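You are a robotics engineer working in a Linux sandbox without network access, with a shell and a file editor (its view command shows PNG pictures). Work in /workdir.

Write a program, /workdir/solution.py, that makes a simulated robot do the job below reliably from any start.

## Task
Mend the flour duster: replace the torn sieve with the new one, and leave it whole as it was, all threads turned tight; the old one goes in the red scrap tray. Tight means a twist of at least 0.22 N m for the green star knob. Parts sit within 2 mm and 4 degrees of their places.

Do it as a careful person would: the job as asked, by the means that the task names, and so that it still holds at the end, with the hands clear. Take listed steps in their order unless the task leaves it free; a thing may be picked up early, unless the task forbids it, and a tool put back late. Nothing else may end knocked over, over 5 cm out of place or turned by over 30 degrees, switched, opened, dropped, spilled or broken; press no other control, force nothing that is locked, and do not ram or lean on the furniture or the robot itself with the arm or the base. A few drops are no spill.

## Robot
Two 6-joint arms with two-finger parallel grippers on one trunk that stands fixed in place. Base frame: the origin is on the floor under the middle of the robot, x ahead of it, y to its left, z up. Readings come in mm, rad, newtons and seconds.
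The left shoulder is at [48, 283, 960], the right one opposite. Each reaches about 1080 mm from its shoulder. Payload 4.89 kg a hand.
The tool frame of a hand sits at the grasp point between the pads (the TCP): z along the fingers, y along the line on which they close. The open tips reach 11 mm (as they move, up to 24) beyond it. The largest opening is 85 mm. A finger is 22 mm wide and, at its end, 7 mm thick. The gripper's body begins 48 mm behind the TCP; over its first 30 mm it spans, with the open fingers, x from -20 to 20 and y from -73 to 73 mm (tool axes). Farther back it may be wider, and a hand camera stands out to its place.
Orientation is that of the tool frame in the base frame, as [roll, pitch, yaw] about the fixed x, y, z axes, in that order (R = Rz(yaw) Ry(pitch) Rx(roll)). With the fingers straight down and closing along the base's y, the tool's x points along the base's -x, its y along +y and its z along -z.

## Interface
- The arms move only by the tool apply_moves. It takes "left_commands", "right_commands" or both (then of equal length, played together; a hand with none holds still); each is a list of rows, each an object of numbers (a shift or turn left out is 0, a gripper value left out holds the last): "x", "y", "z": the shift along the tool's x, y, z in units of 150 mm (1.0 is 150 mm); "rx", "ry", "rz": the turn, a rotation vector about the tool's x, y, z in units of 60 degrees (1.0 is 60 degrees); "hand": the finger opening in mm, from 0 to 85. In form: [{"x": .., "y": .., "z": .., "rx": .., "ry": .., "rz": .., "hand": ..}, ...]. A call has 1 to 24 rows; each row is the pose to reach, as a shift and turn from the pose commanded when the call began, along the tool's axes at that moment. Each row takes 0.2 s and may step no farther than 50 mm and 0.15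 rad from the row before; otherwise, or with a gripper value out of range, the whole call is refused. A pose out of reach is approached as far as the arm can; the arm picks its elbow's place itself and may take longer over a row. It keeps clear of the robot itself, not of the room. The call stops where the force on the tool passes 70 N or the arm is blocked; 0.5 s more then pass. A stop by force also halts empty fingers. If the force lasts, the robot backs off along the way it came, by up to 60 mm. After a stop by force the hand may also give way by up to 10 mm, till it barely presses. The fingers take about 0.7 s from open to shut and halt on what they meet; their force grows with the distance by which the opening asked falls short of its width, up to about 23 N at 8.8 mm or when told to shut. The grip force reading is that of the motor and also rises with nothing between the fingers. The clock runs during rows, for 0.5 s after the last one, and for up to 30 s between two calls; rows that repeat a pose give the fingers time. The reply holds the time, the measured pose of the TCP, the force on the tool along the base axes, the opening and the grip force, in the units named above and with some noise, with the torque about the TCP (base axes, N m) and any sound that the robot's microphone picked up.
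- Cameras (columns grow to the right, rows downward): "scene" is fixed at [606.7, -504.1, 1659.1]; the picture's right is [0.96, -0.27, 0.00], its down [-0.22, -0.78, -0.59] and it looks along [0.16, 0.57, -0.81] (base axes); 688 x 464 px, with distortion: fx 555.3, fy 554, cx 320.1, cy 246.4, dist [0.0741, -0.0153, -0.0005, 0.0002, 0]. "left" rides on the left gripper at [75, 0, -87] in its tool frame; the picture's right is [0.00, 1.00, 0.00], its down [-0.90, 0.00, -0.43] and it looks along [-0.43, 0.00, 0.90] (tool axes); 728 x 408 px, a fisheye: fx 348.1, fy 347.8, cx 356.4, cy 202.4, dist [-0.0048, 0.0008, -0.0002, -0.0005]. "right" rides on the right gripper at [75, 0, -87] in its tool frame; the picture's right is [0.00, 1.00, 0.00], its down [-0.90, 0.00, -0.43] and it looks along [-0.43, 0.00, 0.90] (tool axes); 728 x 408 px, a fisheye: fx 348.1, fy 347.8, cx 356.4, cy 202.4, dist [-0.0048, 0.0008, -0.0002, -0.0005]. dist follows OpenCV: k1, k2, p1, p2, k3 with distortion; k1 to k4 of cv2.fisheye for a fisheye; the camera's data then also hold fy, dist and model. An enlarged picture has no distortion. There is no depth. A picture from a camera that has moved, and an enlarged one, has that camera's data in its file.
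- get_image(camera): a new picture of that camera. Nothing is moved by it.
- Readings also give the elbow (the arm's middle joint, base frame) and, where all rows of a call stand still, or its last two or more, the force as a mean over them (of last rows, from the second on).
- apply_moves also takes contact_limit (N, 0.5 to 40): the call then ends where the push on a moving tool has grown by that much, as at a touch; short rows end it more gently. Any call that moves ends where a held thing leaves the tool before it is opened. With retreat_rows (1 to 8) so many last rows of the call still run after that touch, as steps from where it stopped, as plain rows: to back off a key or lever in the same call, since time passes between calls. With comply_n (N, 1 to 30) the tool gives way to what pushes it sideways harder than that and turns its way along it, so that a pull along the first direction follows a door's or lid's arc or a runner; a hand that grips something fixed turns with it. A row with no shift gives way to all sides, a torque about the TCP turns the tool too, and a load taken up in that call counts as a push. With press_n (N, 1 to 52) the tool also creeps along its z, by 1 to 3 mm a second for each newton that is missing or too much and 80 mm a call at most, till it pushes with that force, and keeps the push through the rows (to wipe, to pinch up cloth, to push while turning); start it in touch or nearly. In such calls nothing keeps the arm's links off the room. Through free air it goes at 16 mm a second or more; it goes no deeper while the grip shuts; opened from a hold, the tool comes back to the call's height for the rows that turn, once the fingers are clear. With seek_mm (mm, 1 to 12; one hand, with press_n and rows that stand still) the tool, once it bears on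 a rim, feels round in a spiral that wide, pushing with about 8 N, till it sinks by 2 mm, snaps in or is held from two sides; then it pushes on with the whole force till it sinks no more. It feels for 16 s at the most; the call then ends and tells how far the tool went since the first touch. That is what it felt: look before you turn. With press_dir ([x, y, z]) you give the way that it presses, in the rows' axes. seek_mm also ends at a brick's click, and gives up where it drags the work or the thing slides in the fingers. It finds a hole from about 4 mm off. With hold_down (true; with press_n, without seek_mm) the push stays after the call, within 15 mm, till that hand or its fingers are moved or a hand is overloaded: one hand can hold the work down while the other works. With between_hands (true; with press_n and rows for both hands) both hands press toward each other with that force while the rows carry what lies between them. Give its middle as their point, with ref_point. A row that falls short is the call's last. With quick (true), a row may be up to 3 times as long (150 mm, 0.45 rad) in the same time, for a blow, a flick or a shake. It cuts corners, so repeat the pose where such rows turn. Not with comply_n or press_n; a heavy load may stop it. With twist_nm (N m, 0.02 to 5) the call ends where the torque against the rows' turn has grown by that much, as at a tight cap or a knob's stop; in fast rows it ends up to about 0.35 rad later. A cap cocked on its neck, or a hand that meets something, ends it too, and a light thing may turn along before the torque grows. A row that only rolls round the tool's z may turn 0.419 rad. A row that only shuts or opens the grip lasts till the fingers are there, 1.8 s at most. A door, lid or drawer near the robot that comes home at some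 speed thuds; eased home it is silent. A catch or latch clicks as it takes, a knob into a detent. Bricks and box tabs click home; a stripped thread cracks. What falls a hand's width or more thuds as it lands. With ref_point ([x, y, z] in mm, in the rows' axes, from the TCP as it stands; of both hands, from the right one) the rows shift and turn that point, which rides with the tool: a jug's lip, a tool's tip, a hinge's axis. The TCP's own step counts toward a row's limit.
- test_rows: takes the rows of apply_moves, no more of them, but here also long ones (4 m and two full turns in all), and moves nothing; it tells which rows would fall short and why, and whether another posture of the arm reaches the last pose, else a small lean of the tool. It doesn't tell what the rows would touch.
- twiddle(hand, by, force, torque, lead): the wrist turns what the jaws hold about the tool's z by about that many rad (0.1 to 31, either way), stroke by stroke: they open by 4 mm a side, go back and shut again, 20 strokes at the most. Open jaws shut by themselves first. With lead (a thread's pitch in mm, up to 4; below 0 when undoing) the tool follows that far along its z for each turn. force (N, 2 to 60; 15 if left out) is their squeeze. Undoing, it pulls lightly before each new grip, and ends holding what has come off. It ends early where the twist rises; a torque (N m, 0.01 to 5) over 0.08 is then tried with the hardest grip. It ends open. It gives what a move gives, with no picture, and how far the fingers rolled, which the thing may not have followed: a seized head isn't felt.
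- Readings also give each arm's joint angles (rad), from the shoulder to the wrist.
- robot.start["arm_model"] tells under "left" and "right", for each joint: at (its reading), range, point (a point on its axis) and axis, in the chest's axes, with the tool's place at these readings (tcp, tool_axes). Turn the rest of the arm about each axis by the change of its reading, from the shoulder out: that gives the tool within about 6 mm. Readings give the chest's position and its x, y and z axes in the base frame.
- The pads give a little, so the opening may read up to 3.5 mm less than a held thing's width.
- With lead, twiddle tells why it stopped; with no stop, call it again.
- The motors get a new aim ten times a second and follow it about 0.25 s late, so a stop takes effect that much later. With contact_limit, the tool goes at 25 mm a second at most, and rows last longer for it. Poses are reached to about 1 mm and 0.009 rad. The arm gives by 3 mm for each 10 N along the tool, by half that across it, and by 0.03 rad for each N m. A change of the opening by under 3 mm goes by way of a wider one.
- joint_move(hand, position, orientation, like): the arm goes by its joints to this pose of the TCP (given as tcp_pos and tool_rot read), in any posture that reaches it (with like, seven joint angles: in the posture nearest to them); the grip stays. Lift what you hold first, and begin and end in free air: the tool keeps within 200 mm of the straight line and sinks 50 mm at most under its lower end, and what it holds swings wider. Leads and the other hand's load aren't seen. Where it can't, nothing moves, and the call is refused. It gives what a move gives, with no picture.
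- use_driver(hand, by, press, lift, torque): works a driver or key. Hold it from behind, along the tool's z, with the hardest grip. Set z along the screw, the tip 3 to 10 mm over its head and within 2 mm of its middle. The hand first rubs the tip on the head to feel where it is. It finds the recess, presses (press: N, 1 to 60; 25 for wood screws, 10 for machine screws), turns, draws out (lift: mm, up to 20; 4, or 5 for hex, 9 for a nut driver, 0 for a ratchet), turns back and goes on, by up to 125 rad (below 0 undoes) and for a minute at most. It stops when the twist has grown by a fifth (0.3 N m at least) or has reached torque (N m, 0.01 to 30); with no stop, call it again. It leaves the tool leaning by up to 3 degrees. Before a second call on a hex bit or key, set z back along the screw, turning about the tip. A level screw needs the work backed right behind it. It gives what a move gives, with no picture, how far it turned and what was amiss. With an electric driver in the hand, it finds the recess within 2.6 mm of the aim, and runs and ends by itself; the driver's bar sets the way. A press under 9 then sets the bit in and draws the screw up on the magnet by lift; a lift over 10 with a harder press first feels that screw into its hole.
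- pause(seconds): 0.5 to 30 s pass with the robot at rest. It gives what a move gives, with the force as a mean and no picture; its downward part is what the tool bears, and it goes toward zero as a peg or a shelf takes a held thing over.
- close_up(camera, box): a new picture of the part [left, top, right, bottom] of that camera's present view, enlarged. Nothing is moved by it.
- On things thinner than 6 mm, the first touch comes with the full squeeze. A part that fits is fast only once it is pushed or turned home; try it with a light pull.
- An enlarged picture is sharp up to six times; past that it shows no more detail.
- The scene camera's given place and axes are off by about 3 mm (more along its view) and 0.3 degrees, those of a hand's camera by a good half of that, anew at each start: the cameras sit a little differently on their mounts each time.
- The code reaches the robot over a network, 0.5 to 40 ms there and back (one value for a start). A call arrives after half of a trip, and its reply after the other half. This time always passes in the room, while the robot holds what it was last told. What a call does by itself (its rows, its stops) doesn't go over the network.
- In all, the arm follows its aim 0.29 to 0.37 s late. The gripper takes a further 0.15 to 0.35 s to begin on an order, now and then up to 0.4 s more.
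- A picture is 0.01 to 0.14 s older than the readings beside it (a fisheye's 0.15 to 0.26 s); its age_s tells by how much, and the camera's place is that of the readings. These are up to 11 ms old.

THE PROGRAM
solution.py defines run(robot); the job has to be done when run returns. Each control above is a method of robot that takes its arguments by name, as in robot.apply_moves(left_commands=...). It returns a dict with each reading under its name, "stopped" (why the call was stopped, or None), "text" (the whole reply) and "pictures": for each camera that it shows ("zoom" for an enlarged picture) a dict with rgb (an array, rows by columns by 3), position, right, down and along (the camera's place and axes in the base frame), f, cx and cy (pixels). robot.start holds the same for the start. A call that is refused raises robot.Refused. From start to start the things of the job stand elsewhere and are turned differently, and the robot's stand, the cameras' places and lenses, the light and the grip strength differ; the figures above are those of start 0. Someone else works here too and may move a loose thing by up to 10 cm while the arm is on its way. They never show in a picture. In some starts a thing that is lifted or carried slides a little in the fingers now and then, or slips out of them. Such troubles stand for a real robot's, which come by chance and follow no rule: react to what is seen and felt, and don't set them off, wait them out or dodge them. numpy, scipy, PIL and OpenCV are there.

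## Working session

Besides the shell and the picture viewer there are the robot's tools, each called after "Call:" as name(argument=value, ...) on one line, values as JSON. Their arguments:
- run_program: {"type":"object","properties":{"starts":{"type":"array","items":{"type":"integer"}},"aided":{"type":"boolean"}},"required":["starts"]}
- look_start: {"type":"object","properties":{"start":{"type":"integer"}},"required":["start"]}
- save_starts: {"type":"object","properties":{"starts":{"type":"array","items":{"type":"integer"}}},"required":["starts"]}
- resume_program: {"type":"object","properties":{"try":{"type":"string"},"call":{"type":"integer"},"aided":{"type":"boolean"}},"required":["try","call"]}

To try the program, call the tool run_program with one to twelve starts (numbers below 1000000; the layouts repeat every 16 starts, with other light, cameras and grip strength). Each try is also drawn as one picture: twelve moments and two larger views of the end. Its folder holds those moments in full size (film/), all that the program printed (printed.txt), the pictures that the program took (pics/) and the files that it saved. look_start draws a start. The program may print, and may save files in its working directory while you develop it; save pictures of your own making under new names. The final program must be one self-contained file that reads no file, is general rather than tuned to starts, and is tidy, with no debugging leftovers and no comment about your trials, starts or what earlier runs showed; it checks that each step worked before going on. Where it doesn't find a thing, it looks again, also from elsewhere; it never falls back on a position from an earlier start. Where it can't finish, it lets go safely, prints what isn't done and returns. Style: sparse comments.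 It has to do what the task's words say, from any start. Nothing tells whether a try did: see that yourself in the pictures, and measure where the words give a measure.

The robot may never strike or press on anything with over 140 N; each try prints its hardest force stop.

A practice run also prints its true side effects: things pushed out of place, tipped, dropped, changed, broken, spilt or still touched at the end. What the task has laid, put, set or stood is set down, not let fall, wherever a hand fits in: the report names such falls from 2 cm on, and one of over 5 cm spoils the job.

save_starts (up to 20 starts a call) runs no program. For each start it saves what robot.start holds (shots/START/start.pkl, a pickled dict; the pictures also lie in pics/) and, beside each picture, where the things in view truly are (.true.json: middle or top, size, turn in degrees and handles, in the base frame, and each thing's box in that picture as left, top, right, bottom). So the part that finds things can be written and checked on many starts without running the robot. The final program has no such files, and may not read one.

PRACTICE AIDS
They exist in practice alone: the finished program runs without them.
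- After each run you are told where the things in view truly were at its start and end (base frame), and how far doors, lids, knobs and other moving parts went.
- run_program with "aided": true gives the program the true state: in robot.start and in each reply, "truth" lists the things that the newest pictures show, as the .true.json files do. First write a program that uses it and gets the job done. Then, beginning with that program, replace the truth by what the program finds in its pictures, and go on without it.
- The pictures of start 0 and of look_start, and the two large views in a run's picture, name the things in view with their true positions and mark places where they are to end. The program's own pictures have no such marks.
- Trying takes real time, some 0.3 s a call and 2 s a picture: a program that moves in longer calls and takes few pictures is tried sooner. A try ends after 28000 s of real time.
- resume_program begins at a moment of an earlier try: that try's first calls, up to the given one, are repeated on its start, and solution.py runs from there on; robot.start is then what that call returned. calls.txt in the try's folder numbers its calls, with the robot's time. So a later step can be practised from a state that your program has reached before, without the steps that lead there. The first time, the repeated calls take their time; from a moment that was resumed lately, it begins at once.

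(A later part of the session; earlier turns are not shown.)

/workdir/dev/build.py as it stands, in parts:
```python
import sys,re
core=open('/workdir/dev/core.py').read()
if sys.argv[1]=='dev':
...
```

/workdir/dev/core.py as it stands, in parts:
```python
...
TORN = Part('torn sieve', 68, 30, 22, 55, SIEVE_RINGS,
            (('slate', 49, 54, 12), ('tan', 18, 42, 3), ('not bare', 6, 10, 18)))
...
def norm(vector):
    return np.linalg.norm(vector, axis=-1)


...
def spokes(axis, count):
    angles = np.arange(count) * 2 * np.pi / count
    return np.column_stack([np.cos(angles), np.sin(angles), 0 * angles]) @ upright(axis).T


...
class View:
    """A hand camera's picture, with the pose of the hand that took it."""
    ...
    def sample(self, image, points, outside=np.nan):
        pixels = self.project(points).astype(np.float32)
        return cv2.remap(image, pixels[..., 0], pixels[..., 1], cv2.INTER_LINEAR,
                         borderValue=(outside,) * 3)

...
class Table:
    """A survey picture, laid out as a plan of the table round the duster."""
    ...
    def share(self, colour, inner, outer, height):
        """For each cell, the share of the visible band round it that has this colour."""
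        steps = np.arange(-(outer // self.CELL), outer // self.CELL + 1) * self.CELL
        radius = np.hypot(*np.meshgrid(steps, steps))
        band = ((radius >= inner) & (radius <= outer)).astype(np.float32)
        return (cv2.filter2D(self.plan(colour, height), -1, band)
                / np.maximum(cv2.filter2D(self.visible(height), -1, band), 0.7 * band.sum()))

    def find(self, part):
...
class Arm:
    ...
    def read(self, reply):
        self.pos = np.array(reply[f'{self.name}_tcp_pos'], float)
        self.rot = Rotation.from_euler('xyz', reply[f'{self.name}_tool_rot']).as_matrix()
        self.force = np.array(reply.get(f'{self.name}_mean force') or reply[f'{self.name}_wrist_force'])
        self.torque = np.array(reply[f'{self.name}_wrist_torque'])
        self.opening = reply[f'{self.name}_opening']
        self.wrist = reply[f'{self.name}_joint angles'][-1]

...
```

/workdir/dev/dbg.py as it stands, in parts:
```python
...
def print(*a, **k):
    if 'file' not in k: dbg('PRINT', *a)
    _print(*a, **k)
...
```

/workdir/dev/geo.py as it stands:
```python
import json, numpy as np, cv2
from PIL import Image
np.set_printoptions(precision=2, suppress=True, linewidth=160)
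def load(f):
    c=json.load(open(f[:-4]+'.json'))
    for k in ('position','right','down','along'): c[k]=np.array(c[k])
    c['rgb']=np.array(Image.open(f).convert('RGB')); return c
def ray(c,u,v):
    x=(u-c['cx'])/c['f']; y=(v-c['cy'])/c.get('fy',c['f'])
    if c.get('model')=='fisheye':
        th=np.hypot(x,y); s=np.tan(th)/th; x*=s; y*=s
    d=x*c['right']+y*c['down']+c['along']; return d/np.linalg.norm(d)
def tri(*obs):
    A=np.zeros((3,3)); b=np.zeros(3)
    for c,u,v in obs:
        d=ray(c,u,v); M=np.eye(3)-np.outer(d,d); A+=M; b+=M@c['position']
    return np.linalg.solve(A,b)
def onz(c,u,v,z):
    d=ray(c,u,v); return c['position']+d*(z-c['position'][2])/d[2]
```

```bash
cd /workdir && sed -n 840,1260p dev/core.py
```

```text
                dbg('lift stop', arm.pos, arm.force)
                arm.servo(arm.aim[0] + (self.base - arm.held.place()) * [1, 1, 0])
            raise Mishap(f'the {arm.held.part.name} does not come off the post')
        arm.rise(min(arm.pos[2] + 30, height))
        arm.move(self.gate(arm, arm.aim[0], height))
        return height

    def set_down(self, arm, spot):
        """Carries the held part to spot and lets go once it rests there."""
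        part = arm.held.part
        height = self.lift_clear(arm)
        leaning = arm.held.axis[2] > -0.999
        yaw = heading(spot - arm.shoulder) if leaning else heading(-arm.aim[1][:, 0])
        pos, rot = arm.held.pose(spot, yaw)
        arm.move(self.gate(arm, pos, height, rot), rot)
        arm.move(pos + 55 * UP)
        self.gauge(arm)
        pos, rot = arm.held.pose(spot, yaw)
        arm.servo(pos + 45 * UP, rot, tolerance=1.5)
        touched = arm.feel(pos[2] + 8, step=5) or arm.feel(pos[2] - 14, step=2)
        gap = arm.held.place()[2] - spot[2]
        dbg('set down', part.name, spot, touched, gap, arm.force)
        if touched and gap > 9:
            gap = 0 if self.gauge(arm) == np.inf else arm.held.place()[2] - spot[2]
        if not touched or gap > 9:
            self.table.taken |= norm(self.table.grid - spot) < 110
            raise Mishap(f'the {part.name} found no level place to rest')
        self.release(arm)

    def release(self, arm):
        opening, arm.held = arm.held.part.width + 18, None
        arm.fingers(opening)
        arm.rise(arm.aim[0][2] + 45)

    def parking(self, part, arms=None):
        wish = self.base + PARKING.get(part, [-130, -130, 0])
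        return self.table.free_spot(part, wish, arms or [self.left], max(part.radius + 14, 50))

    def slide_on(self, arm, yaw, depth):
        """Lowers the held part over the post till its foot is depth above the mat."""
        part = arm.held.part
        pos, rot = arm.held.pose(self.base + (POST_TOP + 3 - (14 if part is ROTOR else 0)) * UP, yaw)
        goal = arm.held.pose(self.base + depth * UP, yaw)[0]
        arm.servo(np.append(pos[:2], arm.aim[0][2]), rot, tolerance=0.8)
        if arm.feel(pos[2], step=5):
            raise Mishap(f'the {part.name} met something above the post')
        arm.servo(pos, rot, tolerance=0.3)
        dbg('start', arm.held.place() - self.base)
        down = (rot.T @ -UP).tolist()
        circle = spokes(UP, 9)[np.arange(14) % 9] * np.minimum(np.arange(14), 4)[:, None] * 0.55
        for attempt in range(6):
            touched = arm.feel(goal[2] - 11, limit=5, step=2.5)
            dbg('slide', part.name, attempt, touched, arm.held.place() - self.base, arm.force)
            if not touched:
                raise Mishap(f'the {part.name} has not met its seat')
            # Below the post's shoulder nothing catches; a gap there is a slide in the fingers.
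            if arm.pos[2] - goal[2] < (11 if attempt and part is not KNOB else 2.5):
                return
            middle = np.append(goal[:2], arm.pos[2])
            if attempt < 3:
                arm.play([(middle + aside, rot) for aside in [*circle, 0]], press_n=6, press_dir=down)
            elif attempt < 5:
                arm.play([arm.aim] * 3, press_n=8, seek_mm=4, press_dir=down)
            dbg('wiggled', arm.held.place() - self.base, arm.force)
            arm.servo(np.append(goal[:2], arm.pos[2] + 2), rot)
        raise Mishap(f'the {part.name} does not go onto the post')

    def bring_over(self, part, foot, under):
        """Fetches a part from the table and holds it over the post; returns the hand's yaw."""
        arm = self.left
        _, tilt = self.choose([arm], lambda _: [foot + 95 * UP], 0.55)
        view, foot = self.pick_up(arm, part, foot, tilt)
        yaw = 0.0
        if part is ROTOR:
            turned = view.rotor_angle(foot) - self.rotor_angle
            yaw = wrapped(heading(-arm.rot[:, 0]) - turned, 2 * np.pi / 3)
            dbg('rotor yaw', yaw)
        if arm.held.axis[2] > -np.cos(0.27):
            self.set_down(arm, self.parking(part))
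            return None
        self.lift_clear(arm)
        over = (POST_TOP + CLEARANCE) * UP
        aside = np.array([0, 150, 0])
        if foot[1] < self.base[1] and arm.reaches(self.base - aside + over + 50 * UP):
            aside = -aside
        self.base = self.sight_from(*arm.held.pose(over + aside, 0.0), under)[1]
        arm.move(*arm.held.pose(self.base + over, yaw))
        if self.gauge(arm) > 8 or arm.held.axis[2] > -np.cos(0.3):
            raise Mishap(f'the {part.name} has slid in the fingers')
        return yaw

    def choose(self, arms, points, limit):
        """The arm that reaches all its points with the least lean, and that lean."""
        for tilt in np.arange(0, limit + 0.01, 0.05):
            for arm in arms:
                if all(arm.reaches(point, arm.leaning(point, tilt)[:, 2]) for point in points(arm)):
                    return arm, tilt
        raise Mishap('no arm reaches that far')

    def recover(self):
        """Sets down what is still held, opens the fingers and lifts the hand."""
        arm = self.active
        self.outlook += 1
        arm.rest()
        if arm.held or self.lost_at is None:
            self.lost_at = arm.pos
        for _ in range(2):
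            if arm.holds():
                self.attempt(lambda: self.set_down(arm, self.parking(arm.held.part, [arm])))
        if arm.holds():
            arm.feel(self.base[2] + 10, step=5)
        arm.held = None
        arm.fingers(min(max(arm.opening + 16, 40), 85))
        self.clear(arm)

    # Fallen parts

    def views_round(self, point, swings, radius):
        """Close-ups of point with the hand turned by each of the swings, as far as the arm reaches."""
        arm, views = self.use(self.left), []
        rise = self.base[2] + POST_TOP + 70 - point[2]
        for swing in swings:
            rot = orient(heading(arm.outward(point)) + swing)
            pos = point + rot @ [0.48 * rise - 33, 0, -rise]
            if abs(swing) < 1.2 or arm.reaches(pos - 30 * arm.outward(pos)):
                arm.hover(pos, heading(-rot[:, 0]), hand=85)
                views.append(arm.close_up(point, radius))
        return views

    def grip_fallen(self, part, middle, axis, top, lean):
        """Comes down from top with the hand leaning by lean and shuts on the part's hub or star."""
        arm = self.left
        rot = arm.aim[1] @ turn([0, -lean, 0])
        while not arm.reaches(top + 15 * arm.outward(top), rot[:, 2]):
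            rot = turn(0.05 * np.cross(arm.outward(top), UP)) @ rot
            if rot[:, 2] @ arm.outward(top) > np.sin(MOST_LEAN):
                raise Mishap(f'the {part.name} lies out of reach')
        if part is KNOB:
            tips = middle - (11 if axis[2] > UPSIDE_DOWN else 4.5) * UP + rot @ [11 * (lean < 0), 0, 0]
        else:
            depth = part.rings[0][1] - HUB_MIDDLE - part.grip + FINGERTIPS
            tips = middle - (depth - 8 * norm(axis + rot[:, 2])) * axis
        pos = tips - FINGERTIPS * rot[:, 2]
        arm.servo(np.append(pos[:2], top[2]), rot, tolerance=1.0)
        if arm.feel(pos[2], step=5) and arm.pos[2] > pos[2] + 4:
            raise Mishap(f'the fingers met something beside the {part.name}')
        arm.fingers(0)
        dbg('turn up', part.name, lean, rot[:, 2], arm.pos - pos, arm.opening, arm.force)
        if abs(arm.opening - part.width) > 3.5:
            raise Mishap(f'the fingers missed the {part.name}')

    def turn_up(self, part, middle, axis, spot):
        """Lays a fallen part down at spot, turned toward upright as far as the hand can lean."""
        arm, slant = self.left, np.arccos(axis[2])
        yaw, lean = heading(axis), 0.0 if part is KNOB else -min(slant, MOST_LEAN)
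        if axis[2] < UPSIDE_DOWN and norm((middle - spot)[:2]) < 40:
            # Gripped with the hand leaning inward and let go leaning outward, it tips over.
            yaw, lean = heading(arm.outward(middle)) + 2.5 * np.sign(middle[1] - self.base[1]), -0.75
        elif axis[2] < UPSIDE_DOWN or slant < (0.55 if part is KNOB else 0.2):
            yaw, lean = heading(self.base - middle), 0.0
        top = np.append(middle[:2], self.base[2] + POST_TOP + 55 + part.radius)
        arm.hover(top, yaw, hand=part.width + 19)
        above = arm.aim
        self.grip_fallen(part, middle, axis, top, lean)
        x, _, z = -arm.rot.T @ axis
        lean = np.clip(np.arctan2(x, z), 0, MOST_LEAN)
        up = arm.rot @ orient(0, lean).T @ UP
        height = 14 if part is KNOB else part.rings[0][1] - HUB_MIDDLE
        arm.held = Held(part, arm, Fit(middle - height * up, up, 1.0))
        if arm.feel(top[2], limit=12, step=5):
            raise Mishap(f'the {part.name} is caught')
        arm.move(*above)
        rot = arm.leaning(spot, lean)
        arm.move(self.gate(arm, spot, top[2], rot), rot)
        self.set_down(arm, spot)
        self.clear(arm)

    def stand_knob(self):
        """Finds the knob wherever it has fallen and stands it up on the mat; returns its foot."""
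        spot = self.survey().free_spot(KNOB, self.base + PARKING[KNOB], [self.left], 85)
        middle = self.spot_knob(self.base[1])
        for _ in range(7):
            swings = (-0.9, 0.9) if self.outlook % 2 else (0.6, -1.15)
            middle, axis = knob_pose(self.views_round(middle, swings, 75))
            if (axis[2] > 0.95 and middle[2] < self.base[2] + 30 and norm(middle - self.base) > 150
                    and self.left.reaches(middle + 80 * UP)):
                return middle - STAR * UP
            self.turn_up(KNOB, middle, axis, spot)
            middle = spot + STAR * UP
        raise Mishap('the knob does not stay upright')

    def retrieve(self):
        """Lays the part last handled flat on the mat if it has come to lie askew."""
        part = self.handled
        if part in (None, KNOB):
            return True
        middle = self.survey().find(part)
        if middle is None or self.outlook % 3 == 1:
            middle = self.lost_at if self.outlook % 2 else self.base
        middle = np.append(middle[:2], self.base[2] + 70)
        for radius in (140, 60):
            views = self.views_round(middle, (-2.3, -1.15, 0, 1.15, 2.3), radius)
            middle, axis, support = hub_pose(views, part, middle, radius, self.base)
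        if support > 0.72:
            self.turn_up(part, middle, axis, self.parking(part))
        return True

    # The knob's thread

    def regrip_knob(self, wrist):
        """Opens, rolls the wrist to about this angle by whole lobes and shuts on the knob again."""
        arm, lobe = self.left, 2 * np.pi / 7
        grip = self.base + (KNOB.seat + KNOB.grip + 4) * UP
        if arm.opening < 52:
            arm.fingers(56)
        arm.roll(lobe * np.round((arm.wrist - wrist) / lobe), grip[2])
        arm.servo(grip, orient(heading(-arm.aim[1][:, 0])), tolerance=1.0)
        arm.fingers(0)
        if abs(arm.opening - KNOB.width) > 3:
            raise Mishap('the fingers missed the knob')

    def reach_knob(self):
        """Brings the open fingers round the knob; returns False if it is not on the post."""
        arm = self.left
        view, _ = self.inspect(KNOB)
        star = self.base + (KNOB.seat + 30) * UP + 14 * spokes(UP, 24)
        if view.sample(view.colour('green'), star[None], 0.0).mean() < 0.5:
            return False
        arm.servo(self.base + (KNOB.seat + KNOB.grip + 30) * UP, tolerance=1.0)
        if arm.feel(self.base[2] + KNOB.seat + KNOB.grip + 4, step=5):
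            raise Mishap('the fingers met something above the knob')
        return True

    def unscrew(self):
        arm = self.left
        self.survey()
        spot = self.parking(KNOB)
        if not self.reach_knob():
            return self.stand_knob() is not None
        for _ in range(14):
            self.regrip_knob(-STROKE / 2)
            stop = arm.roll(-STROKE, arm.aim[0][2] + FEED)
            if stop:
                raise Mishap(f'the knob does not turn: {stop}')
            height = arm.pos[2]
            pos, rot = arm.aim
            arm.play([(pos + 3.5 * UP, rot)] * 4)
            dbg('pull', arm.pos[2] - height, arm.force, arm.opening, arm.pos - self.base)
            loose = arm.pos[2] - height > 1.8 and arm.force[2] > -1.5
            if loose and not arm.feel(height + 16, limit=4, step=2):
                arm.roll(arm.wrist)
                foot = self.base + (KNOB.seat + 8 + arm.pos[2] - height) * UP
                arm.held = Held(KNOB, arm, Fit(foot, UP, 1.0))
                self.set_down(arm, spot)
                return True
        raise Mishap('the knob does not come off its thread')

    def screw_on(self):
        arm = self.left
        foot = None if self.outlook else self.survey().find(KNOB)
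        if foot is None and not self.reach_knob():
            foot = self.stand_knob()
        if foot is not None:
            if self.bring_over(KNOB, foot, COVER) is None:
                return False
            self.slide_on(arm, 0.0, KNOB.seat + 8)
            arm.roll(arm.wrist + STROKE / 2, press_n=4)  # backward, to find the thread's start
            arm.held = None
        for stroke in range(14):
            self.regrip_knob(STROKE / 2)
            feed = dict(height=arm.aim[0][2] - FEED) if stroke % 4 else dict(press_n=4)
            stop = arm.roll(STROKE, twist_nm=SNUG, **feed)
            dbg('turn', stop and stop[:20], arm.wrist, arm.torque, arm.force, arm.opening)
            if stop and 'torque' not in stop:
                raise Mishap(f'the knob does not turn: {stop}')
            if stop:
                break
        else:
            raise Mishap('the knob does not take on its thread')
        arm.fingers(56)
        if not self.inspect(KNOB)[1]:
            self.unscrew()
            raise Mishap('the knob has jammed above its seat')
        return True

    def tighten(self):
        if not self.reach_knob():
            raise Mishap('the knob is not on the post')
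        self.regrip_knob(0.5)
        if not self.left.draw_tight(TIGHT):
            raise Mishap('the knob does not draw tight')
        return self.inspect(KNOB)[1]

    # The other parts

    def take_off(self, part):
        lying = self.survey().find(part)
        view, seated = self.inspect(part)
        if not seated:
            if lying is None:
                raise Mishap(f'the {part.name} is not to be seen')
            return True
        spot = self.parking(part)
        seat = self.base + part.seat * UP
        if part is ROTOR and self.rotor_angle is None:
            self.rotor_angle = view.rotor_angle(seat)
            dbg('rotor angle', np.degrees(self.rotor_angle))
        self.left.fingers(part.width + 20)
        self.grasp(self.left, part, seat, 0.0, 0.0)
        self.set_down(self.left, spot)
        return True

    def scrap(self):
        """Takes the torn sieve to the tray, by way of the mat if one arm does not reach both."""
        floor, along = self.survey().tray()
        foot = self.table.find(TORN)
        sides = np.array([along, np.cross(UP, along)])
        if foot is not None and (np.abs(sides @ (foot - floor)) < TRAY_PLAY).all():
            return True
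        on_post = not self.scrapped and self.inspect(TORN)[1]
        if on_post:
            foot = self.base + TORN.seat * UP
        elif foot is None:
            raise Mishap('the torn sieve is not to be seen')
        source = foot + (POST_TOP + CLEARANCE - TORN.seat + TORN.grip if on_post else 95) * UP

        def goal(arm):
            return floor + along * np.clip((arm.shoulder - floor) @ along, -18, 18)

        arms = [self.left, self.right]
        try:
            arm, tilt = self.choose(arms, lambda arm: [source, goal(arm) + 85 * UP], 0.45)
            spot = goal(arm)
        except Mishap:
            finisher, _ = self.choose(arms, lambda arm: [goal(arm) + 85 * UP], 0.45)
            arm, tilt = self.choose(arms, lambda _: [source], 0.45)
            spot = self.parking(TORN, [arm, finisher])
        dbg('scrap', arm.name, tilt, spot)
        if on_post:
            yaw = heading(foot - arm.shoulder) if tilt else 0.0
            pos, rot = self.grip_pose(TORN, foot, yaw, tilt)
            self.use(arm).move(pos + 100 * UP, rot, hand=TORN.width + 20)
            if self.sight_duster(arm.close_up(self.base + 105 * UP, 78), TORN) is None:
                raise Mishap('the duster is not where it was')
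            self.grasp(arm, TORN, foot, yaw, tilt)
        else:
            self.pick_up(arm, TORN, foot, tilt)
        self.set_down(arm, spot)
        self.scrapped = True
        return False

    def put_on(self, part, under):
        arm = self.left
        foot = self.survey().find(part)
        if foot is not None:
            yaw = self.bring_over(part, foot, under)
            if yaw is None:
                return False
            self.slide_on(arm, yaw, part.seat)
            self.release(arm)
        if not self.inspect(part)[1]:
            raise Mishap(f'the {part.name} is not on its seat')
        return True

    # Keeping at it

    def attempt(self, action, *arguments):
        """What the action returns, or None after a mishap."""
        try:
            return action(*arguments)
        except (Mishap, self.refused) as mishap:
            print(f'Trouble: {mishap}')
            return None

    def persist(self, step, *arguments):
        """Repeats a step till it reports that its goal is reached."""
        self.outlook, self.handled, self.lost_at = 0, None, None
        for _ in range(ATTEMPTS):
            if self.outlook > 1 and not self.attempt(self.retrieve):
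                self.attempt(self.recover)
            outcome = self.attempt(step, *arguments)
            if outcome:
                return True
            if outcome is None:
                self.attempt(self.recover)
            else:
                self.outlook, self.handled = 0, None
        return False


def run(robot):
    job = Job(robot)
    steps = [('find the duster', job.find_duster),
             ('unscrew the knob', job.unscrew),
             ('take the cover off', job.take_off, COVER),
             ('take the rotor out', job.take_off, ROTOR),
             ('put the torn sieve in the tray', job.scrap),
             ('put the new sieve in', job.put_on, NEW, None),
             ('put the rotor back', job.put_on, ROTOR, NEW),
             ('put the cover back', job.put_on, COVER, ROTOR),
             ('screw the knob on', job.screw_on),
             ('tighten the knob', job.tighten),
             ('check that the torn sieve lies in the tray', job.scrap)]
    while steps and job.persist(*steps[0][1:]):
        dbg('DONE', steps[0][0])
        steps.pop(0)
    job.attempt(job.withdraw, job.active)
    print('Not done: ' + '; '.join(step[0] for step in steps) if steps else 'The duster is mended.')
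```

Call:
run_program(starts=[68,69,70,71,72,73,74,75,76,77,78,79], aided=false)

```text
start 68: the program ran to its end; ended at 586 s after 376 calls; force stops 0; side effects: none; picture: runs/033_start68/film.png
truly, at the start (base frame, mm): flour duster middle [739.0, 117.0, 821.0], turned -66.0 degrees; new sieve middle [669.0, -175.0, 759.0], turned 158.0 degrees; duster cover middle [744.0, 120.0, 863.0], turned -66.0 degrees; green star knob middle [744.0, 120.0, 889.0], turned -66.0 degrees; red scrap tray top [866.0, -155.0, 753.0], turned -90.0 degrees; red scrap tray middle [866.0, -155.0, 762.0], turned -90.0 degrees
truly, at the end (base frame, mm): flour duster middle [739.0, 117.0, 821.0], turned -66.0 degrees; duster cover middle [744.0, 119.0, 863.0], turned -69.0 degrees; green star knob middle [744.0, 119.0, 889.0], turned 45.0 degrees; torn sieve middle [870.0, -174.0, 763.0], turned -67.0 degrees; red scrap tray top [866.0, -155.0, 753.0], turned -90.0 degrees
The duster is mended.

start 69: the program ran to its end; ended at 574 s after 389 calls; force stops 0; side effects: none; picture: runs/033_start69/film.png
truly, at the start (base frame, mm): flour duster middle [841.0, 251.0, 821.0], turned -137.0 degrees; new sieve middle [766.0, 22.0, 759.0], turned -110.0 degrees; duster cover middle [845.0, 247.0, 863.0], turned -137.0 degrees; green star knob middle [845.0, 247.0, 889.0], turned -137.0 degrees; red scrap tray top [920.0, -56.0, 753.0], turned -91.0 degrees
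truly, at the end (base frame, mm): flour duster middle [841.0, 251.0, 821.0], turned -137.0 degrees; duster cover middle [845.0, 248.0, 863.0], turned -136.0 degrees; green star knob middle [845.0, 248.0, 889.0], turned -3.0 degrees; torn sieve middle [922.0, -42.0, 763.0], turned -152.0 degrees; red scrap tray top [920.0, -56.0, 753.0], turned -91.0 degrees
The duster is mended.

start 70: the program ran to its end; ended at 667 s after 457 calls; force stops 0; side effects: none; picture: runs/033_start70/film.png
truly, at the start (base frame, mm): flour duster middle [785.0, 261.0, 821.0], turned -81.0 degrees; new sieve middle [696.0, 72.0, 759.0], turned 103.0 degrees; duster cover middle [791.0, 262.0, 863.0], turned -81.0 degrees; green star knob middle [791.0, 262.0, 889.0], turned -81.0 degrees; red scrap tray top [868.0, 64.0, 753.0], turned -91.0 degrees
truly, at the end (base frame, mm): flour duster middle [786.0, 261.0, 821.0], turned -81.0 degrees; duster cover middle [792.0, 263.0, 863.0], turned -75.0 degrees; green star knob middle [791.0, 262.0, 889.0], turned 32.0 degrees; torn sieve middle [870.0, 81.0, 763.0], turned -78.0 degrees; red scrap tray top [868.0, 64.0, 753.0], turned -91.0 degrees
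Trouble: the fingers missed the cover
Trouble: the knob met something above the post
The duster is mended.

start 71: the program ran to its end; ended at 785 s after 516 calls; force stops 0; side effects: none; picture: runs/033_start71/film.png
truly, at the start (base frame, mm): flour duster middle [726.0, 154.0, 821.0], turned -94.0 degrees; new sieve middle [684.0, -187.0, 759.0], turned 0.0 degrees; duster cover middle [731.0, 153.0, 863.0], turned -94.0 degrees; green star knob middle [731.0, 153.0, 889.0], turned -94.0 degrees; red scrap tray top [877.0, -154.0, 753.0], turned -90.0 degrees; yellow parts board middle [799.0, 67.0, 745.0], turned -90.0 degrees
truly, at the end (base frame, mm): flour duster middle [726.0, 154.0, 821.0], turned -94.0 degrees; duster cover middle [732.0, 153.0, 863.0], turned -94.0 degrees; green star knob middle [731.0, 153.0, 889.0], turned -131.0 degrees; torn sieve middle [879.0, -174.0, 763.0], turned -118.0 degrees; red scrap tray top [877.0, -154.0, 753.0], turned -90.0 degrees
Trouble: the knob has slipped out of the fingers
Trouble: the knob has slipped out of the fingers
The duster is mended.

start 72: the program ran to its end; ended at 560 s after 382 calls; force stops 0; side effects: none; picture: runs/033_start72/film.png
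truly, at the start (base frame, mm): flour duster middle [732.0, 216.0, 821.0], turned -73.0 degrees; new sieve middle [689.0, -79.0, 759.0], turned -39.0 degrees; duster cover middle [737.0, 217.0, 863.0], turned -73.0 degrees; green star knob middle [737.0, 217.0, 889.0], turned -73.0 degrees; red scrap tray top [875.0, -25.0, 753.0], turned -90.0 degrees
truly, at the end (base frame, mm): flour duster middle [732.0, 216.0, 821.0], turned -73.0 degrees; duster cover middle [737.0, 218.0, 863.0], turned -74.0 degrees; green star knob middle [737.0, 217.0, 889.0], turned 55.0 degrees; torn sieve middle [878.0, -9.0, 763.0], turned -84.0 degrees; red scrap tray top [875.0, -25.0, 753.0], turned -90.0 degrees
The duster is mended.

start 73: the program ran to its end; ended at 589 s after 387 calls; force stops 0; side effects: none; picture: runs/033_start73/film.png
truly, at the start (base frame, mm): flour duster middle [826.0, 305.0, 821.0], turned -94.0 degrees; new sieve middle [670.0, 146.0, 759.0], turned -88.0 degrees; duster cover middle [831.0, 305.0, 863.0], turned -94.0 degrees; green star knob middle [831.0, 305.0, 889.0], turned -94.0 degrees; red scrap tray top [875.0, 25.0, 753.0], turned -90.0 degrees
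truly, at the end (base frame, mm): flour duster middle [826.0, 305.0, 821.0], turned -94.0 degrees; duster cover middle [831.0, 304.0, 863.0], turned -104.0 degrees; green star knob middle [831.0, 305.0, 889.0], turned 29.0 degrees; torn sieve middle [876.0, 42.0, 763.0], turned -94.0 degrees; red scrap tray top [875.0, 25.0, 753.0], turned -90.0 degrees
Trouble: the cover has slipped out of the fingers
The duster is mended.

start 74: the program ran to its end; ended at 318 s after 199 calls; force stops 0; side effects: none; picture: runs/033_start74/film.png
truly, at the start (base frame, mm): flour duster middle [829.0, 98.0, 821.0], turned -76.0 degrees; new sieve middle [671.0, -103.0, 759.0], turned 46.0 degrees; duster cover middle [834.0, 99.0, 863.0], turned -76.0 degrees; green star knob middle [834.0, 99.0, 889.0], turned -76.0 degrees; red scrap tray top [875.0, -175.0, 753.0], turned -90.0 degrees
truly, at the end (base frame, mm): flour duster middle [828.0, 98.0, 821.0], turned -76.0 degrees; new sieve middle [671.0, -103.0, 759.0], turned 46.0 degrees; brush rotor middle [742.0, 327.0, 765.0], turned -76.0 degrees; duster cover middle [901.0, 300.0, 763.0], turned -76.0 degrees; green star knob middle [775.0, 259.0, 763.0], turned 65.0 degrees; torn sieve middle [875.0, -194.0, 763.0], turned -94.0 degrees; red scrap tray top [875.0, -175.0, 753.0], turned -90.0 degrees
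Trouble: the torn sieve is not to be seen
Trouble: the torn sieve is not to be seen
Trouble: the torn sieve is not to be seen
Trouble: the torn sieve is not to be seen
Trouble: the torn sieve is not to be seen
Trouble: the torn sieve is not to be seen
Trouble: the torn sieve is not to be seen
Trouble: the torn sieve is not to be seen
Not done: put the torn sieve in the tray; put the new sieve in; put the rotor back; put the cover back; screw the knob on; tighten the knob; check that the torn sieve lies in the tray

start 75: the program ran to its end; ended at 590 s after 383 calls; force stops 0; side effects: none; picture: runs/033_start75/film.png
truly, at the start (base frame, mm): flour duster middle [767.0, 272.0, 821.0], turned -80.0 degrees; new sieve middle [667.0, -73.0, 759.0], turned 57.0 degrees; duster cover middle [772.0, 273.0, 863.0], turned -80.0 degrees; green star knob middle [772.0, 273.0, 889.0], turned -80.0 degrees; red scrap tray top [881.0, -47.0, 753.0], turned -90.0 degrees
truly, at the end (base frame, mm): flour duster middle [767.0, 273.0, 821.0], turned -80.0 degrees; duster cover middle [772.0, 275.0, 863.0], turned -76.0 degrees; green star knob middle [772.0, 274.0, 889.0], turned 34.0 degrees; torn sieve middle [883.0, -30.0, 763.0], turned -97.0 degrees; red scrap tray top [881.0, -46.0, 753.0], turned -90.0 degrees
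The duster is mended.

start 76: the program ran to its end; ended at 570 s after 365 calls; force stops 0; side effects: none; picture: runs/033_start76/film.png
truly, at the start (base frame, mm): flour duster middle [896.0, 314.0, 821.0], turned -110.0 degrees; new sieve middle [783.0, 24.0, 759.0], turned -168.0 degrees; duster cover middle [901.0, 312.0, 863.0], turned -110.0 degrees; green star knob middle [901.0, 312.0, 889.0], turned -110.0 degrees; red scrap tray top [973.0, 16.0, 753.0], turned -90.0 degrees
truly, at the end (base frame, mm): flour duster middle [897.0, 314.0, 821.0], turned -110.0 degrees; duster cover middle [902.0, 312.0, 863.0], turned -109.0 degrees; green star knob middle [902.0, 312.0, 889.0], turned 18.0 degrees; torn sieve middle [976.0, 33.0, 763.0], turned -125.0 degrees; red scrap tray top [973.0, 16.0, 753.0], turned -90.0 degrees
The duster is mended.

start 77: the program ran to its end; ended at 578 s after 345 calls; force stops 0; side effects: none; picture: runs/033_start77/film.png
truly, at the start (base frame, mm): flour duster middle [843.0, 115.0, 821.0], turned -119.0 degrees; new sieve middle [762.0, -145.0, 759.0], turned -160.0 degrees; duster cover middle [847.0, 113.0, 863.0], turned -119.0 degrees; green star knob middle [847.0, 113.0, 889.0], turned -119.0 degrees; red scrap tray top [923.0, -105.0, 753.0], turned -91.0 degrees
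truly, at the end (base frame, mm): flour duster middle [843.0, 115.0, 821.0], turned -118.0 degrees; duster cover middle [847.0, 114.0, 863.0], turned -118.0 degrees; green star knob middle [847.0, 113.0, 889.0], turned -1.0 degrees; torn sieve middle [924.0, -123.0, 763.0], turned -134.0 degrees; red scrap tray top [923.0, -105.0, 753.0], turned -91.0 degrees
Trouble: the fingers missed the new sieve
The duster is mended.

start 78: the program ran to its end; ended at 563 s after 363 calls; force stops 0; side effects: none; picture: runs/033_start78/film.png
truly, at the start (base frame, mm): flour duster middle [774.0, 232.0, 821.0], turned -71.0 degrees; new sieve middle [683.0, 62.0, 759.0], turned -95.0 degrees; duster cover middle [779.0, 234.0, 863.0], turned -71.0 degrees; green star knob middle [779.0, 234.0, 889.0], turned -71.0 degrees; red scrap tray top [875.0, -25.0, 753.0], turned -90.0 degrees
truly, at the end (base frame, mm): flour duster middle [774.0, 232.0, 821.0], turned -71.0 degrees; duster cover middle [780.0, 233.0, 863.0], turned -72.0 degrees; green star knob middle [779.0, 234.0, 889.0], turned 32.0 degrees; torn sieve middle [876.0, -8.0, 763.0], turned -84.0 degrees; red scrap tray top [875.0, -25.0, 753.0], turned -90.0 degrees
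The duster is mended.

start 79: the program ran to its end; ended at 549 s after 352 calls; force stops 0; side effects: none; picture: runs/033_start79/film.png
truly, at the start (base frame, mm): flour duster middle [727.0, 122.0, 821.0], turned -78.0 degrees; new sieve middle [675.0, -54.0, 759.0], turned -22.0 degrees; duster cover middle [732.0, 124.0, 863.0], turned -78.0 degrees; green star knob middle [732.0, 124.0, 889.0], turned -78.0 degrees; red scrap tray top [868.0, -119.0, 753.0], turned -90.0 degrees
truly, at the end (base frame, mm): flour duster middle [728.0, 122.0, 821.0], turned -78.0 degrees; duster cover middle [734.0, 124.0, 863.0], turned -77.0 degrees; green star knob middle [733.0, 123.0, 889.0], turned 28.0 degrees; torn sieve middle [871.0, -140.0, 763.0], turned -78.0 degrees; red scrap tray top [868.0, -120.0, 753.0], turned -90.0 degrees
The duster is mended.
```

View /workdir/runs/033_start74/film.png

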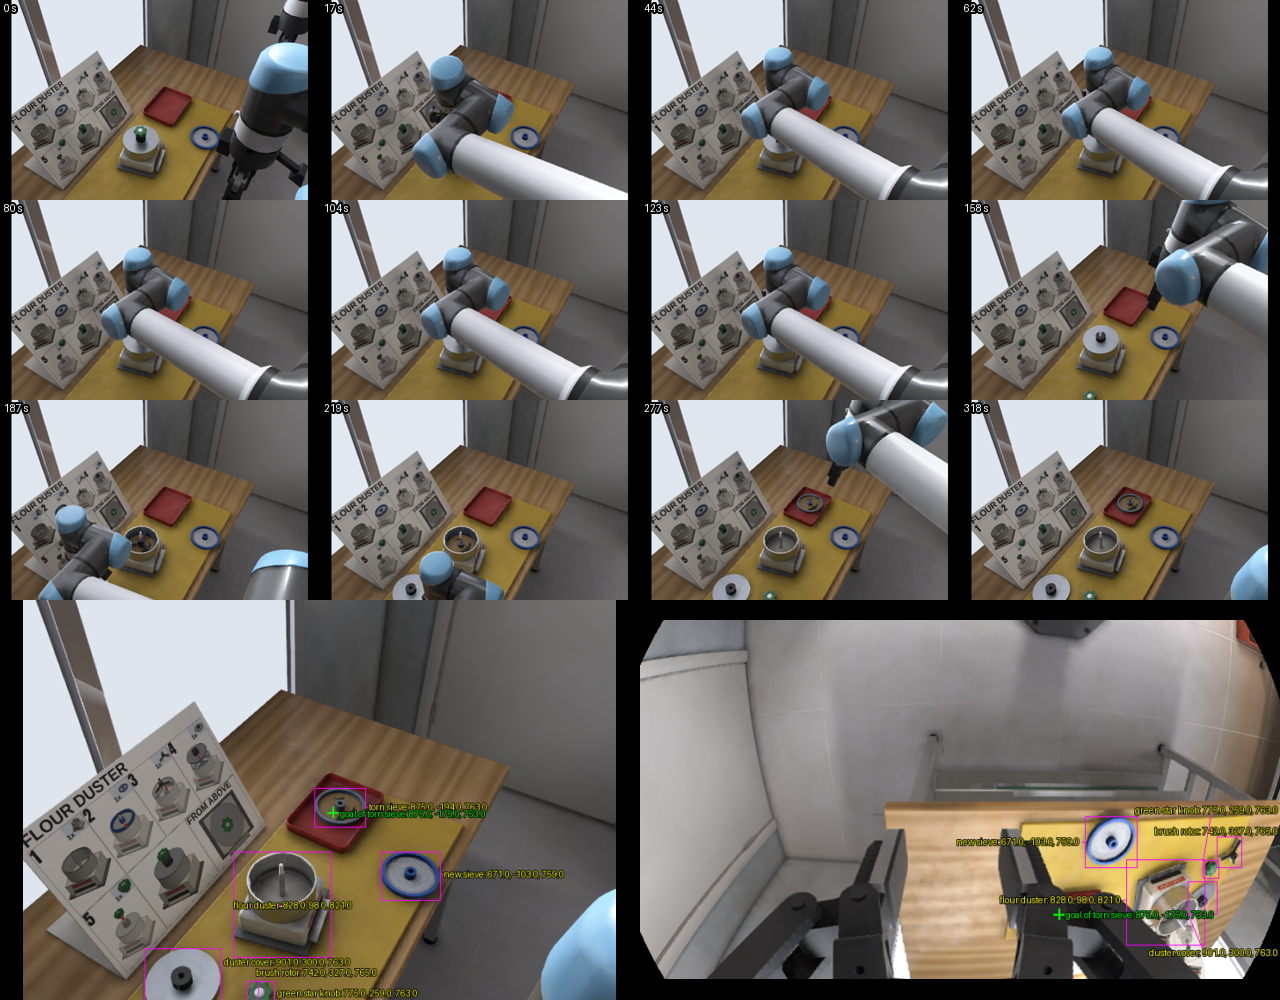

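```bash
cd /workdir && ls runs/033_start74 runs/033_start74/pics | head -100 && tail -70 runs/033_start74/calls.txt | cut -c1-160; cat dev/dbg.py; cat dev/recs.py; cat dev/mont.py
```

```text
runs/033_start74:
calls.txt
film
film.png
pics
printed.txt
solution.py

runs/033_start74/pics:
000_left.json
000_left.png
000_right.json
000_right.png
000_scene.json
000_scene.png
006_left.json
006_left.png
009_left.json
009_left.png
013_zoom.json
013_zoom.png
017_zoom.json
017_zoom.png
020_zoom.json
020_zoom.png
024_zoom.json
024_zoom.png
028_zoom.json
028_zoom.png
031_left.json
031_left.png
035_zoom.json
035_zoom.png
099_zoom.json
099_zoom.png
110_left.json
110_left.png
114_zoom.json
114_zoom.png
127_zoom.json
127_zoom.png
137_left.json
137_left.png
140_zoom.json
140_zoom.png
152_zoom.json
152_zoom.png
162_left.json
162_left.png
165_zoom.json
165_zoom.png
170_zoom.json
170_zoom.png
182_zoom.json
182_zoom.png
193_left.json
193_left.png
199_left.json
199_left.png
205_left.json
205_left.png
210_left.json
210_left.png
216_left.json
216_left.png
221_left.json
221_left.png
226_left.json
226_left.png
232_left.json
232_left.png
130 223.7 s apply_moves
131 224.7 s pause
132 224.7 s get_image
133 227.8 s apply_moves
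134 228.9 s pause
135 228.9 s close_up
136 232.4 s apply_moves
137 236.4 s apply_moves
138 237.5 s pause
139 237.5 s close_up
140 238.8 s apply_moves
141 240.6 s apply_moves
142 241.4 s apply_moves
143 242.2 s apply_moves
144 243.1 s apply_moves
145 244.5 s apply_moves
146 249.3 s apply_moves
147 251.5 s apply_moves
148 253.5 s apply_moves
149 254.6 s pause
150 254.6 s close_up
151 255.4 s apply_moves
152 257.7 s apply_moves
153 259.5 s apply_moves
154 260.8 s apply_moves
155 261.6 s apply_moves
156 263.0 s apply_moves
157 266.2 s apply_moves
158 269.9 s apply_moves
159 270.9 s pause
160 270.9 s get_image
161 273.1 s pause
162 274.7 s apply_moves
163 275.9 s apply_moves
164 277.0 s pause
165 277.0 s get_image
166 279.1 s pause
167 279.9 s apply_moves
168 281.9 s apply_moves
169 282.9 s pause
170 284.0 s pause
171 284.0 s get_image
172 286.2 s pause
173 287.0 s apply_moves
174 288.8 s apply_moves
175 289.8 s pause
176 289.9 s get_image
177 292.0 s pause
178 292.8 s apply_moves
179 294.0 s apply_moves
180 295.1 s pause
181 295.1 s get_image
182 297.2 s pause
183 298.1 s apply_moves
184 299.3 s apply_moves
185 300.3 s pause
186 300.3 s get_image
187 302.5 s pause
188 303.3 s apply_moves
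189 305.3 s apply_moves
190 306.4 s pause
191 306.4 s get_image
192 308.4 s pause
193 309.2 s apply_moves
194 311.0 s apply_moves
195 312.1 s pause
196 312.1 s get_image
197 314.2 s pause
198 315.0 s apply_moves
199 317.6 s apply_moves


# ---- development wrapper ----
import pickle, time, traceback
np.set_printoptions(precision=2, suppress=True, linewidth=200)
_S = dict(n=0, t=0.0, log=None, rec=[], fits=[], truth={})
def _fmt(a):
    if isinstance(a, (float, np.floating)): return '%.3f' % a
    if isinstance(a, Fit): return 'Fit(%s %s %.2f)' % (a.foot, a.axis, a.support)
    return str(a)
def dbg(*a):
    if _S['log']: print('[%d %.0f]' % (_S['n'], _S['t']), *map(_fmt, a), file=_S['log'], flush=True)
_print = print
def print(*a, **k):
    if 'file' not in k: dbg('PRINT', *a)
    _print(*a, **k)
class _Proxy:
    def __init__(s, robot): s._r = robot; s.start = robot.start; s.Refused = robot.Refused
    def __getattr__(s, name):
        f = getattr(s._r, name)
        def call(**k):
            r = f(**k); _S['n'] += 1; _S['t'] = r.get('t', _S['t'])
            slim = {a: b for a, b in r.items() if a != 'pictures'}
            slim['pictures'] = {c: {a: b for a, b in p.items() if a != 'rgb'} for c, p in (r.get('pictures') or {}).items()}
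            _S['rec'].append((_S['n'], name, k, slim))
            if name not in ('get_image', 'close_up'):
                extra = [l for l in r['text'].split('\n') if not l.startswith(('t:', 'left_', 'right_', 'chest', 'left joints', 'right joints'))]
                extra = [l for l in extra if 'force on the tool changed' not in l]
                if extra: dbg('   >>', name, extra)
            for t in r.get('truth') or []:
                old = _S['truth'].get(t['name']); new = {a: b for a, b in t.items() if a in ('centre', 'top', 'yaw', 'tilt', 'foot_top_z')}
                if old != new and 'tray' not in t['name']: dbg('      truth', t['name'], *new.values())
                _S['truth'][t['name']] = new
            return r
        return call
_vi = View.__init__
def _init(self, picture, arm):
    _vi(self, picture, arm); self.n = _S['n']
    _S['fits'].append(('view', _S['n'], arm.name, arm.pos, arm.rot, arm.opening, arm.camera_fix))
View.__init__ = _init
_vf = View.fit
def _fit(self, *a, **k):
    r = _vf(self, *a, **k); _S['fits'].append(('fit', self.n, a, k, tuple(r), list(self.screens))); return r
View.fit = _fit
_run = run
def run(robot):
    _S['log'] = open('log.txt', 'w'); t0 = time.time()
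    try: (globals().get('experiment') or _run)(_Proxy(robot))
    except Exception:
        dbg(traceback.format_exc()); _print(traceback.format_exc()[-600:])
    dbg('real time', time.time() - t0)
    pickle.dump(dict(rec=_S['rec'], fits=_S['fits']), open('rec.pkl', 'wb'))
import pickle, glob, os, sys, types, numpy as np
sys.path.insert(0,'/workdir/dev')
from geo import load
def pictures(run):
    """log call number -> png path"""
    r=pickle.load(open(f'{run}/rec.pkl','rb'))
    files=sorted(glob.glob(f'{run}/pics/*.png'), key=lambda f:(int(os.path.basename(f).split('_')[0]),f))
    import json
    out={}
    js=[(f,json.load(open(f[:-4]+'.json'))) for f in files]
    used=set()
    for n,name,k,s in r['rec']:
        if name in('get_image','close_up'):
            p=list(s['pictures'].values())[0]
            for f,j in js:
                if f not in used and np.allclose(j['position'],p['position'],atol=0.02) and abs(j['f']-p['f'])<0.5 and ('zoom' in f)==(name=='close_up'):
                    out[n]=f; used.add(f); break
    return r,out
def view(S,run,n,cache={}):
    if run not in cache: cache[run]=pictures(run)
    r,pics=cache[run]
    v=[f for f in r['fits'] if f[0]=='view' and f[1]==n][-1]
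    return S.View(load(pics[n]),types.SimpleNamespace(name=v[2],pos=v[3],rot=v[4],opening=v[5],camera_fix=v[6]))
if __name__=='__main__':
    r,p=pictures(sys.argv[1])
    for n in sys.argv[2:] or p: print(n,p[int(n)])
import sys
from PIL import Image
out=sys.argv[1]; cols=int(sys.argv[2]); w=int(sys.argv[3]); fs=sys.argv[4:]
ims=[Image.open(f).convert('RGB') for f in fs]
ims=[i.resize((w,int(i.height*w/i.width))) for i in ims]
rows=[ims[i:i+cols] for i in range(0,len(ims),cols)]
H=sum(max(i.height for i in r) for r in rows)
M=Image.new('RGB',(w*cols,H)); y=0
for r in rows:
    for j,i in enumerate(r): M.paste(i,(j*w,y))
    y+=max(i.height for i in r)
M.save(out)
```

```bash
cd /workdir && python dev/mont.py /tmp/m74.png 2 728 runs/033_start74/pics/{193,199,205,210}_left.png && cat dev/geo.py | head -40; cat runs/033_start74/pics/193_left.json; ls dev /tmp/*.py
```

```text
import json, numpy as np, cv2
from PIL import Image
np.set_printoptions(precision=2, suppress=True, linewidth=160)
def load(f):
    c=json.load(open(f[:-4]+'.json'))
    for k in ('position','right','down','along'): c[k]=np.array(c[k])
    c['rgb']=np.array(Image.open(f).convert('RGB')); return c
def ray(c,u,v):
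    x=(u-c['cx'])/c['f']; y=(v-c['cy'])/c.get('fy',c['f'])
    if c.get('model')=='fisheye':
        th=np.hypot(x,y); s=np.tan(th)/th; x*=s; y*=s
    d=x*c['right']+y*c['down']+c['along']; return d/np.linalg.norm(d)
def tri(*obs):
    A=np.zeros((3,3)); b=np.zeros(3)
    for c,u,v in obs:
        d=ray(c,u,v); M=np.eye(3)-np.outer(d,d); A+=M; b+=M@c['position']
    return np.linalg.solve(A,b)
def onz(c,u,v,z):
    d=ray(c,u,v); return c['position']+d*(z-c['position'][2])/d[2]
{"position": [568.8, 78.5, 1202.3], "right": [0.001, 1.0, 0.0014], "down": [0.8006, -0.0016, 0.5991], "along": [0.5991, 0.0005, -0.8006], "f": 348.1, "cx": 356.4, "cy": 202.4, "fy": 347.8, "dist": [-0.0048, 0.0008, -0.0002, -0.0005], "model": "fisheye", "age_s": 0.223}/tmp/cal.py
/tmp/ch.py
/tmp/g.py
/tmp/m.py
/tmp/oor.py
/tmp/par.py
/tmp/slips.py
/tmp/t1.py
/tmp/t10.py
/tmp/t11.py
/tmp/t2.py
/tmp/t3.py
/tmp/t4.py
/tmp/t5.py
/tmp/t6.py
/tmp/t7.py
/tmp/t8.py
/tmp/t9.py
/tmp/v.py

dev:
build.py
core.py
core_v1.py
core_v2.py
core_v3.py
core_v4.py
core_v5.py
dbg.py
e1.py
e2.py
e3.py
e4.py
e5.py
e6.py
geo.py
hub.py
inject.py
lib0.py
mont.py
recs.py
resume.py
slides.py
stats.py
vis0.py
```

View /tmp/m74.png

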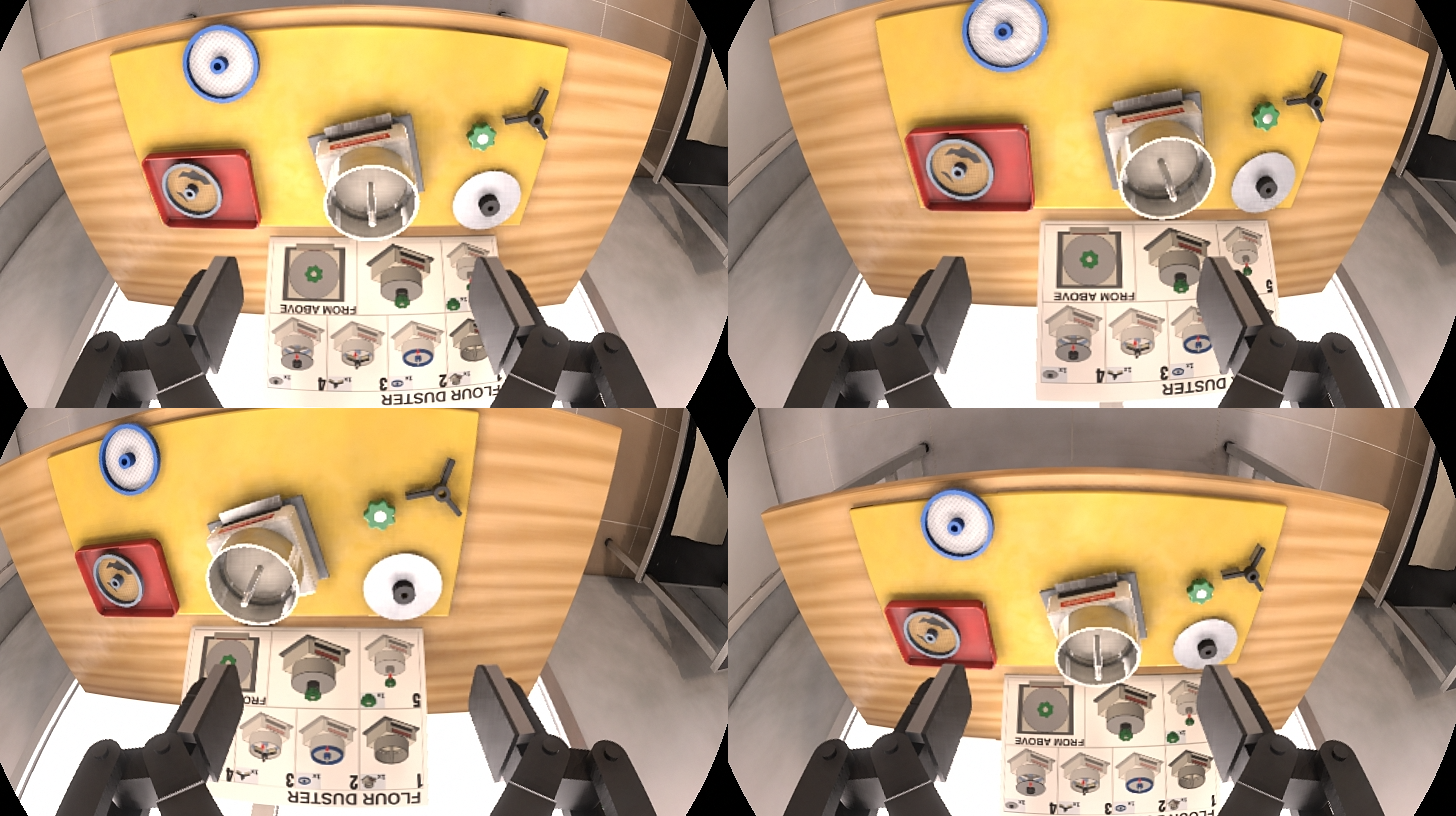

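```bash
cd /workdir && cat > /tmp/u1.py <<'E'
import sys,types,numpy as np,cv2
sys.path.insert(0,'/workdir/dev')
from geo import load
src=open('/workdir/dev/core.py').read()
S=types.ModuleType('S'); S.dbg=lambda *a: print('  ',*a); exec(src,S.__dict__)
def mkview(f,opening=85):
    c=load(f)
    # tool from camera
    axes=np.column_stack([c['right'],c['down'],c['along']])
    cam=np.column_stack([[0,1,0],[-.9,0,-.43],[-.43,0,.9]]); cam=cam/np.linalg.norm(cam,axis=0)
    R=axes@cam.T; p=c['position']-R@[75,0,-87]
    return S.View(c,types.SimpleNamespace(pos=p,rot=R,opening=opening,camera_fix=np.zeros(6)))
if __name__=='__main__':
  for n in (193,199,205,210):
    v=mkview(f'/workdir/runs/033_start74/pics/{n}_left.png')
    T=S.Table(v,np.array([834,99,750.]))
    T.find(S.TORN)
    foot=np.array([875,-194,753.])
    cell=np.unravel_index(S.norm(T.grid-foot).argmin(),T.grid.shape[:2])
    for m in S.TORN.marks:
        sh=T.share(*m); print(m, sh[cell[0]-3:cell[0]+4,cell[1]-3:cell[1]+4].max())
    ring=foot+12*S.UP+51.5*S.spokes(S.UP,24)
    rgb=v.sample(v.rgb,ring[None],0)
    print(np.median(rgb[0],0), np.median(cv2.cvtColor(rgb,cv2.COLOR_RGB2HSV)[0],0))
E
python /tmp/u1.py; python -c "
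from PIL import Image
Image.open('/workdir/runs/033_start74/pics/193_left.png').crop((130,130,280,240)).resize((900,660),Image.NEAREST).save('/tmp/c.png')"
```

```text
   find torn sieve [ 872. -195.  750.] 0.17724226
('slate', 49, 54, 12) 0.20472038
('tan', 18, 42, 3) 0.95692873
('not bare', 6, 10, 18) 1.0
[191.  176.5 182. ] [133.   15.5 194. ]
   find torn sieve [ 872. -195.  750.] 0.16625337
('slate', 49, 54, 12) 0.18476853
('tan', 18, 42, 3) 0.94837075
('not bare', 6, 10, 18) 1.0
[182.5 171.  178.5] [124.5  15.  185. ]
   find torn sieve [ 872. -195.  750.] 0.18278816
('slate', 49, 54, 12) 0.22153948
('tan', 18, 42, 3) 0.95520586
('not bare', 6, 10, 18) 0.9986921
[177.  165.5 169.5] [126.   18.5 177. ]
   find torn sieve [ 872. -195.  750.] 0.14085695
('slate', 49, 54, 12) 0.1707243
('tan', 18, 42, 3) 0.96033686
('not bare', 6, 10, 18) 0.9970878
[175.5 164.5 168. ] [139.5  17.  177.5]
```

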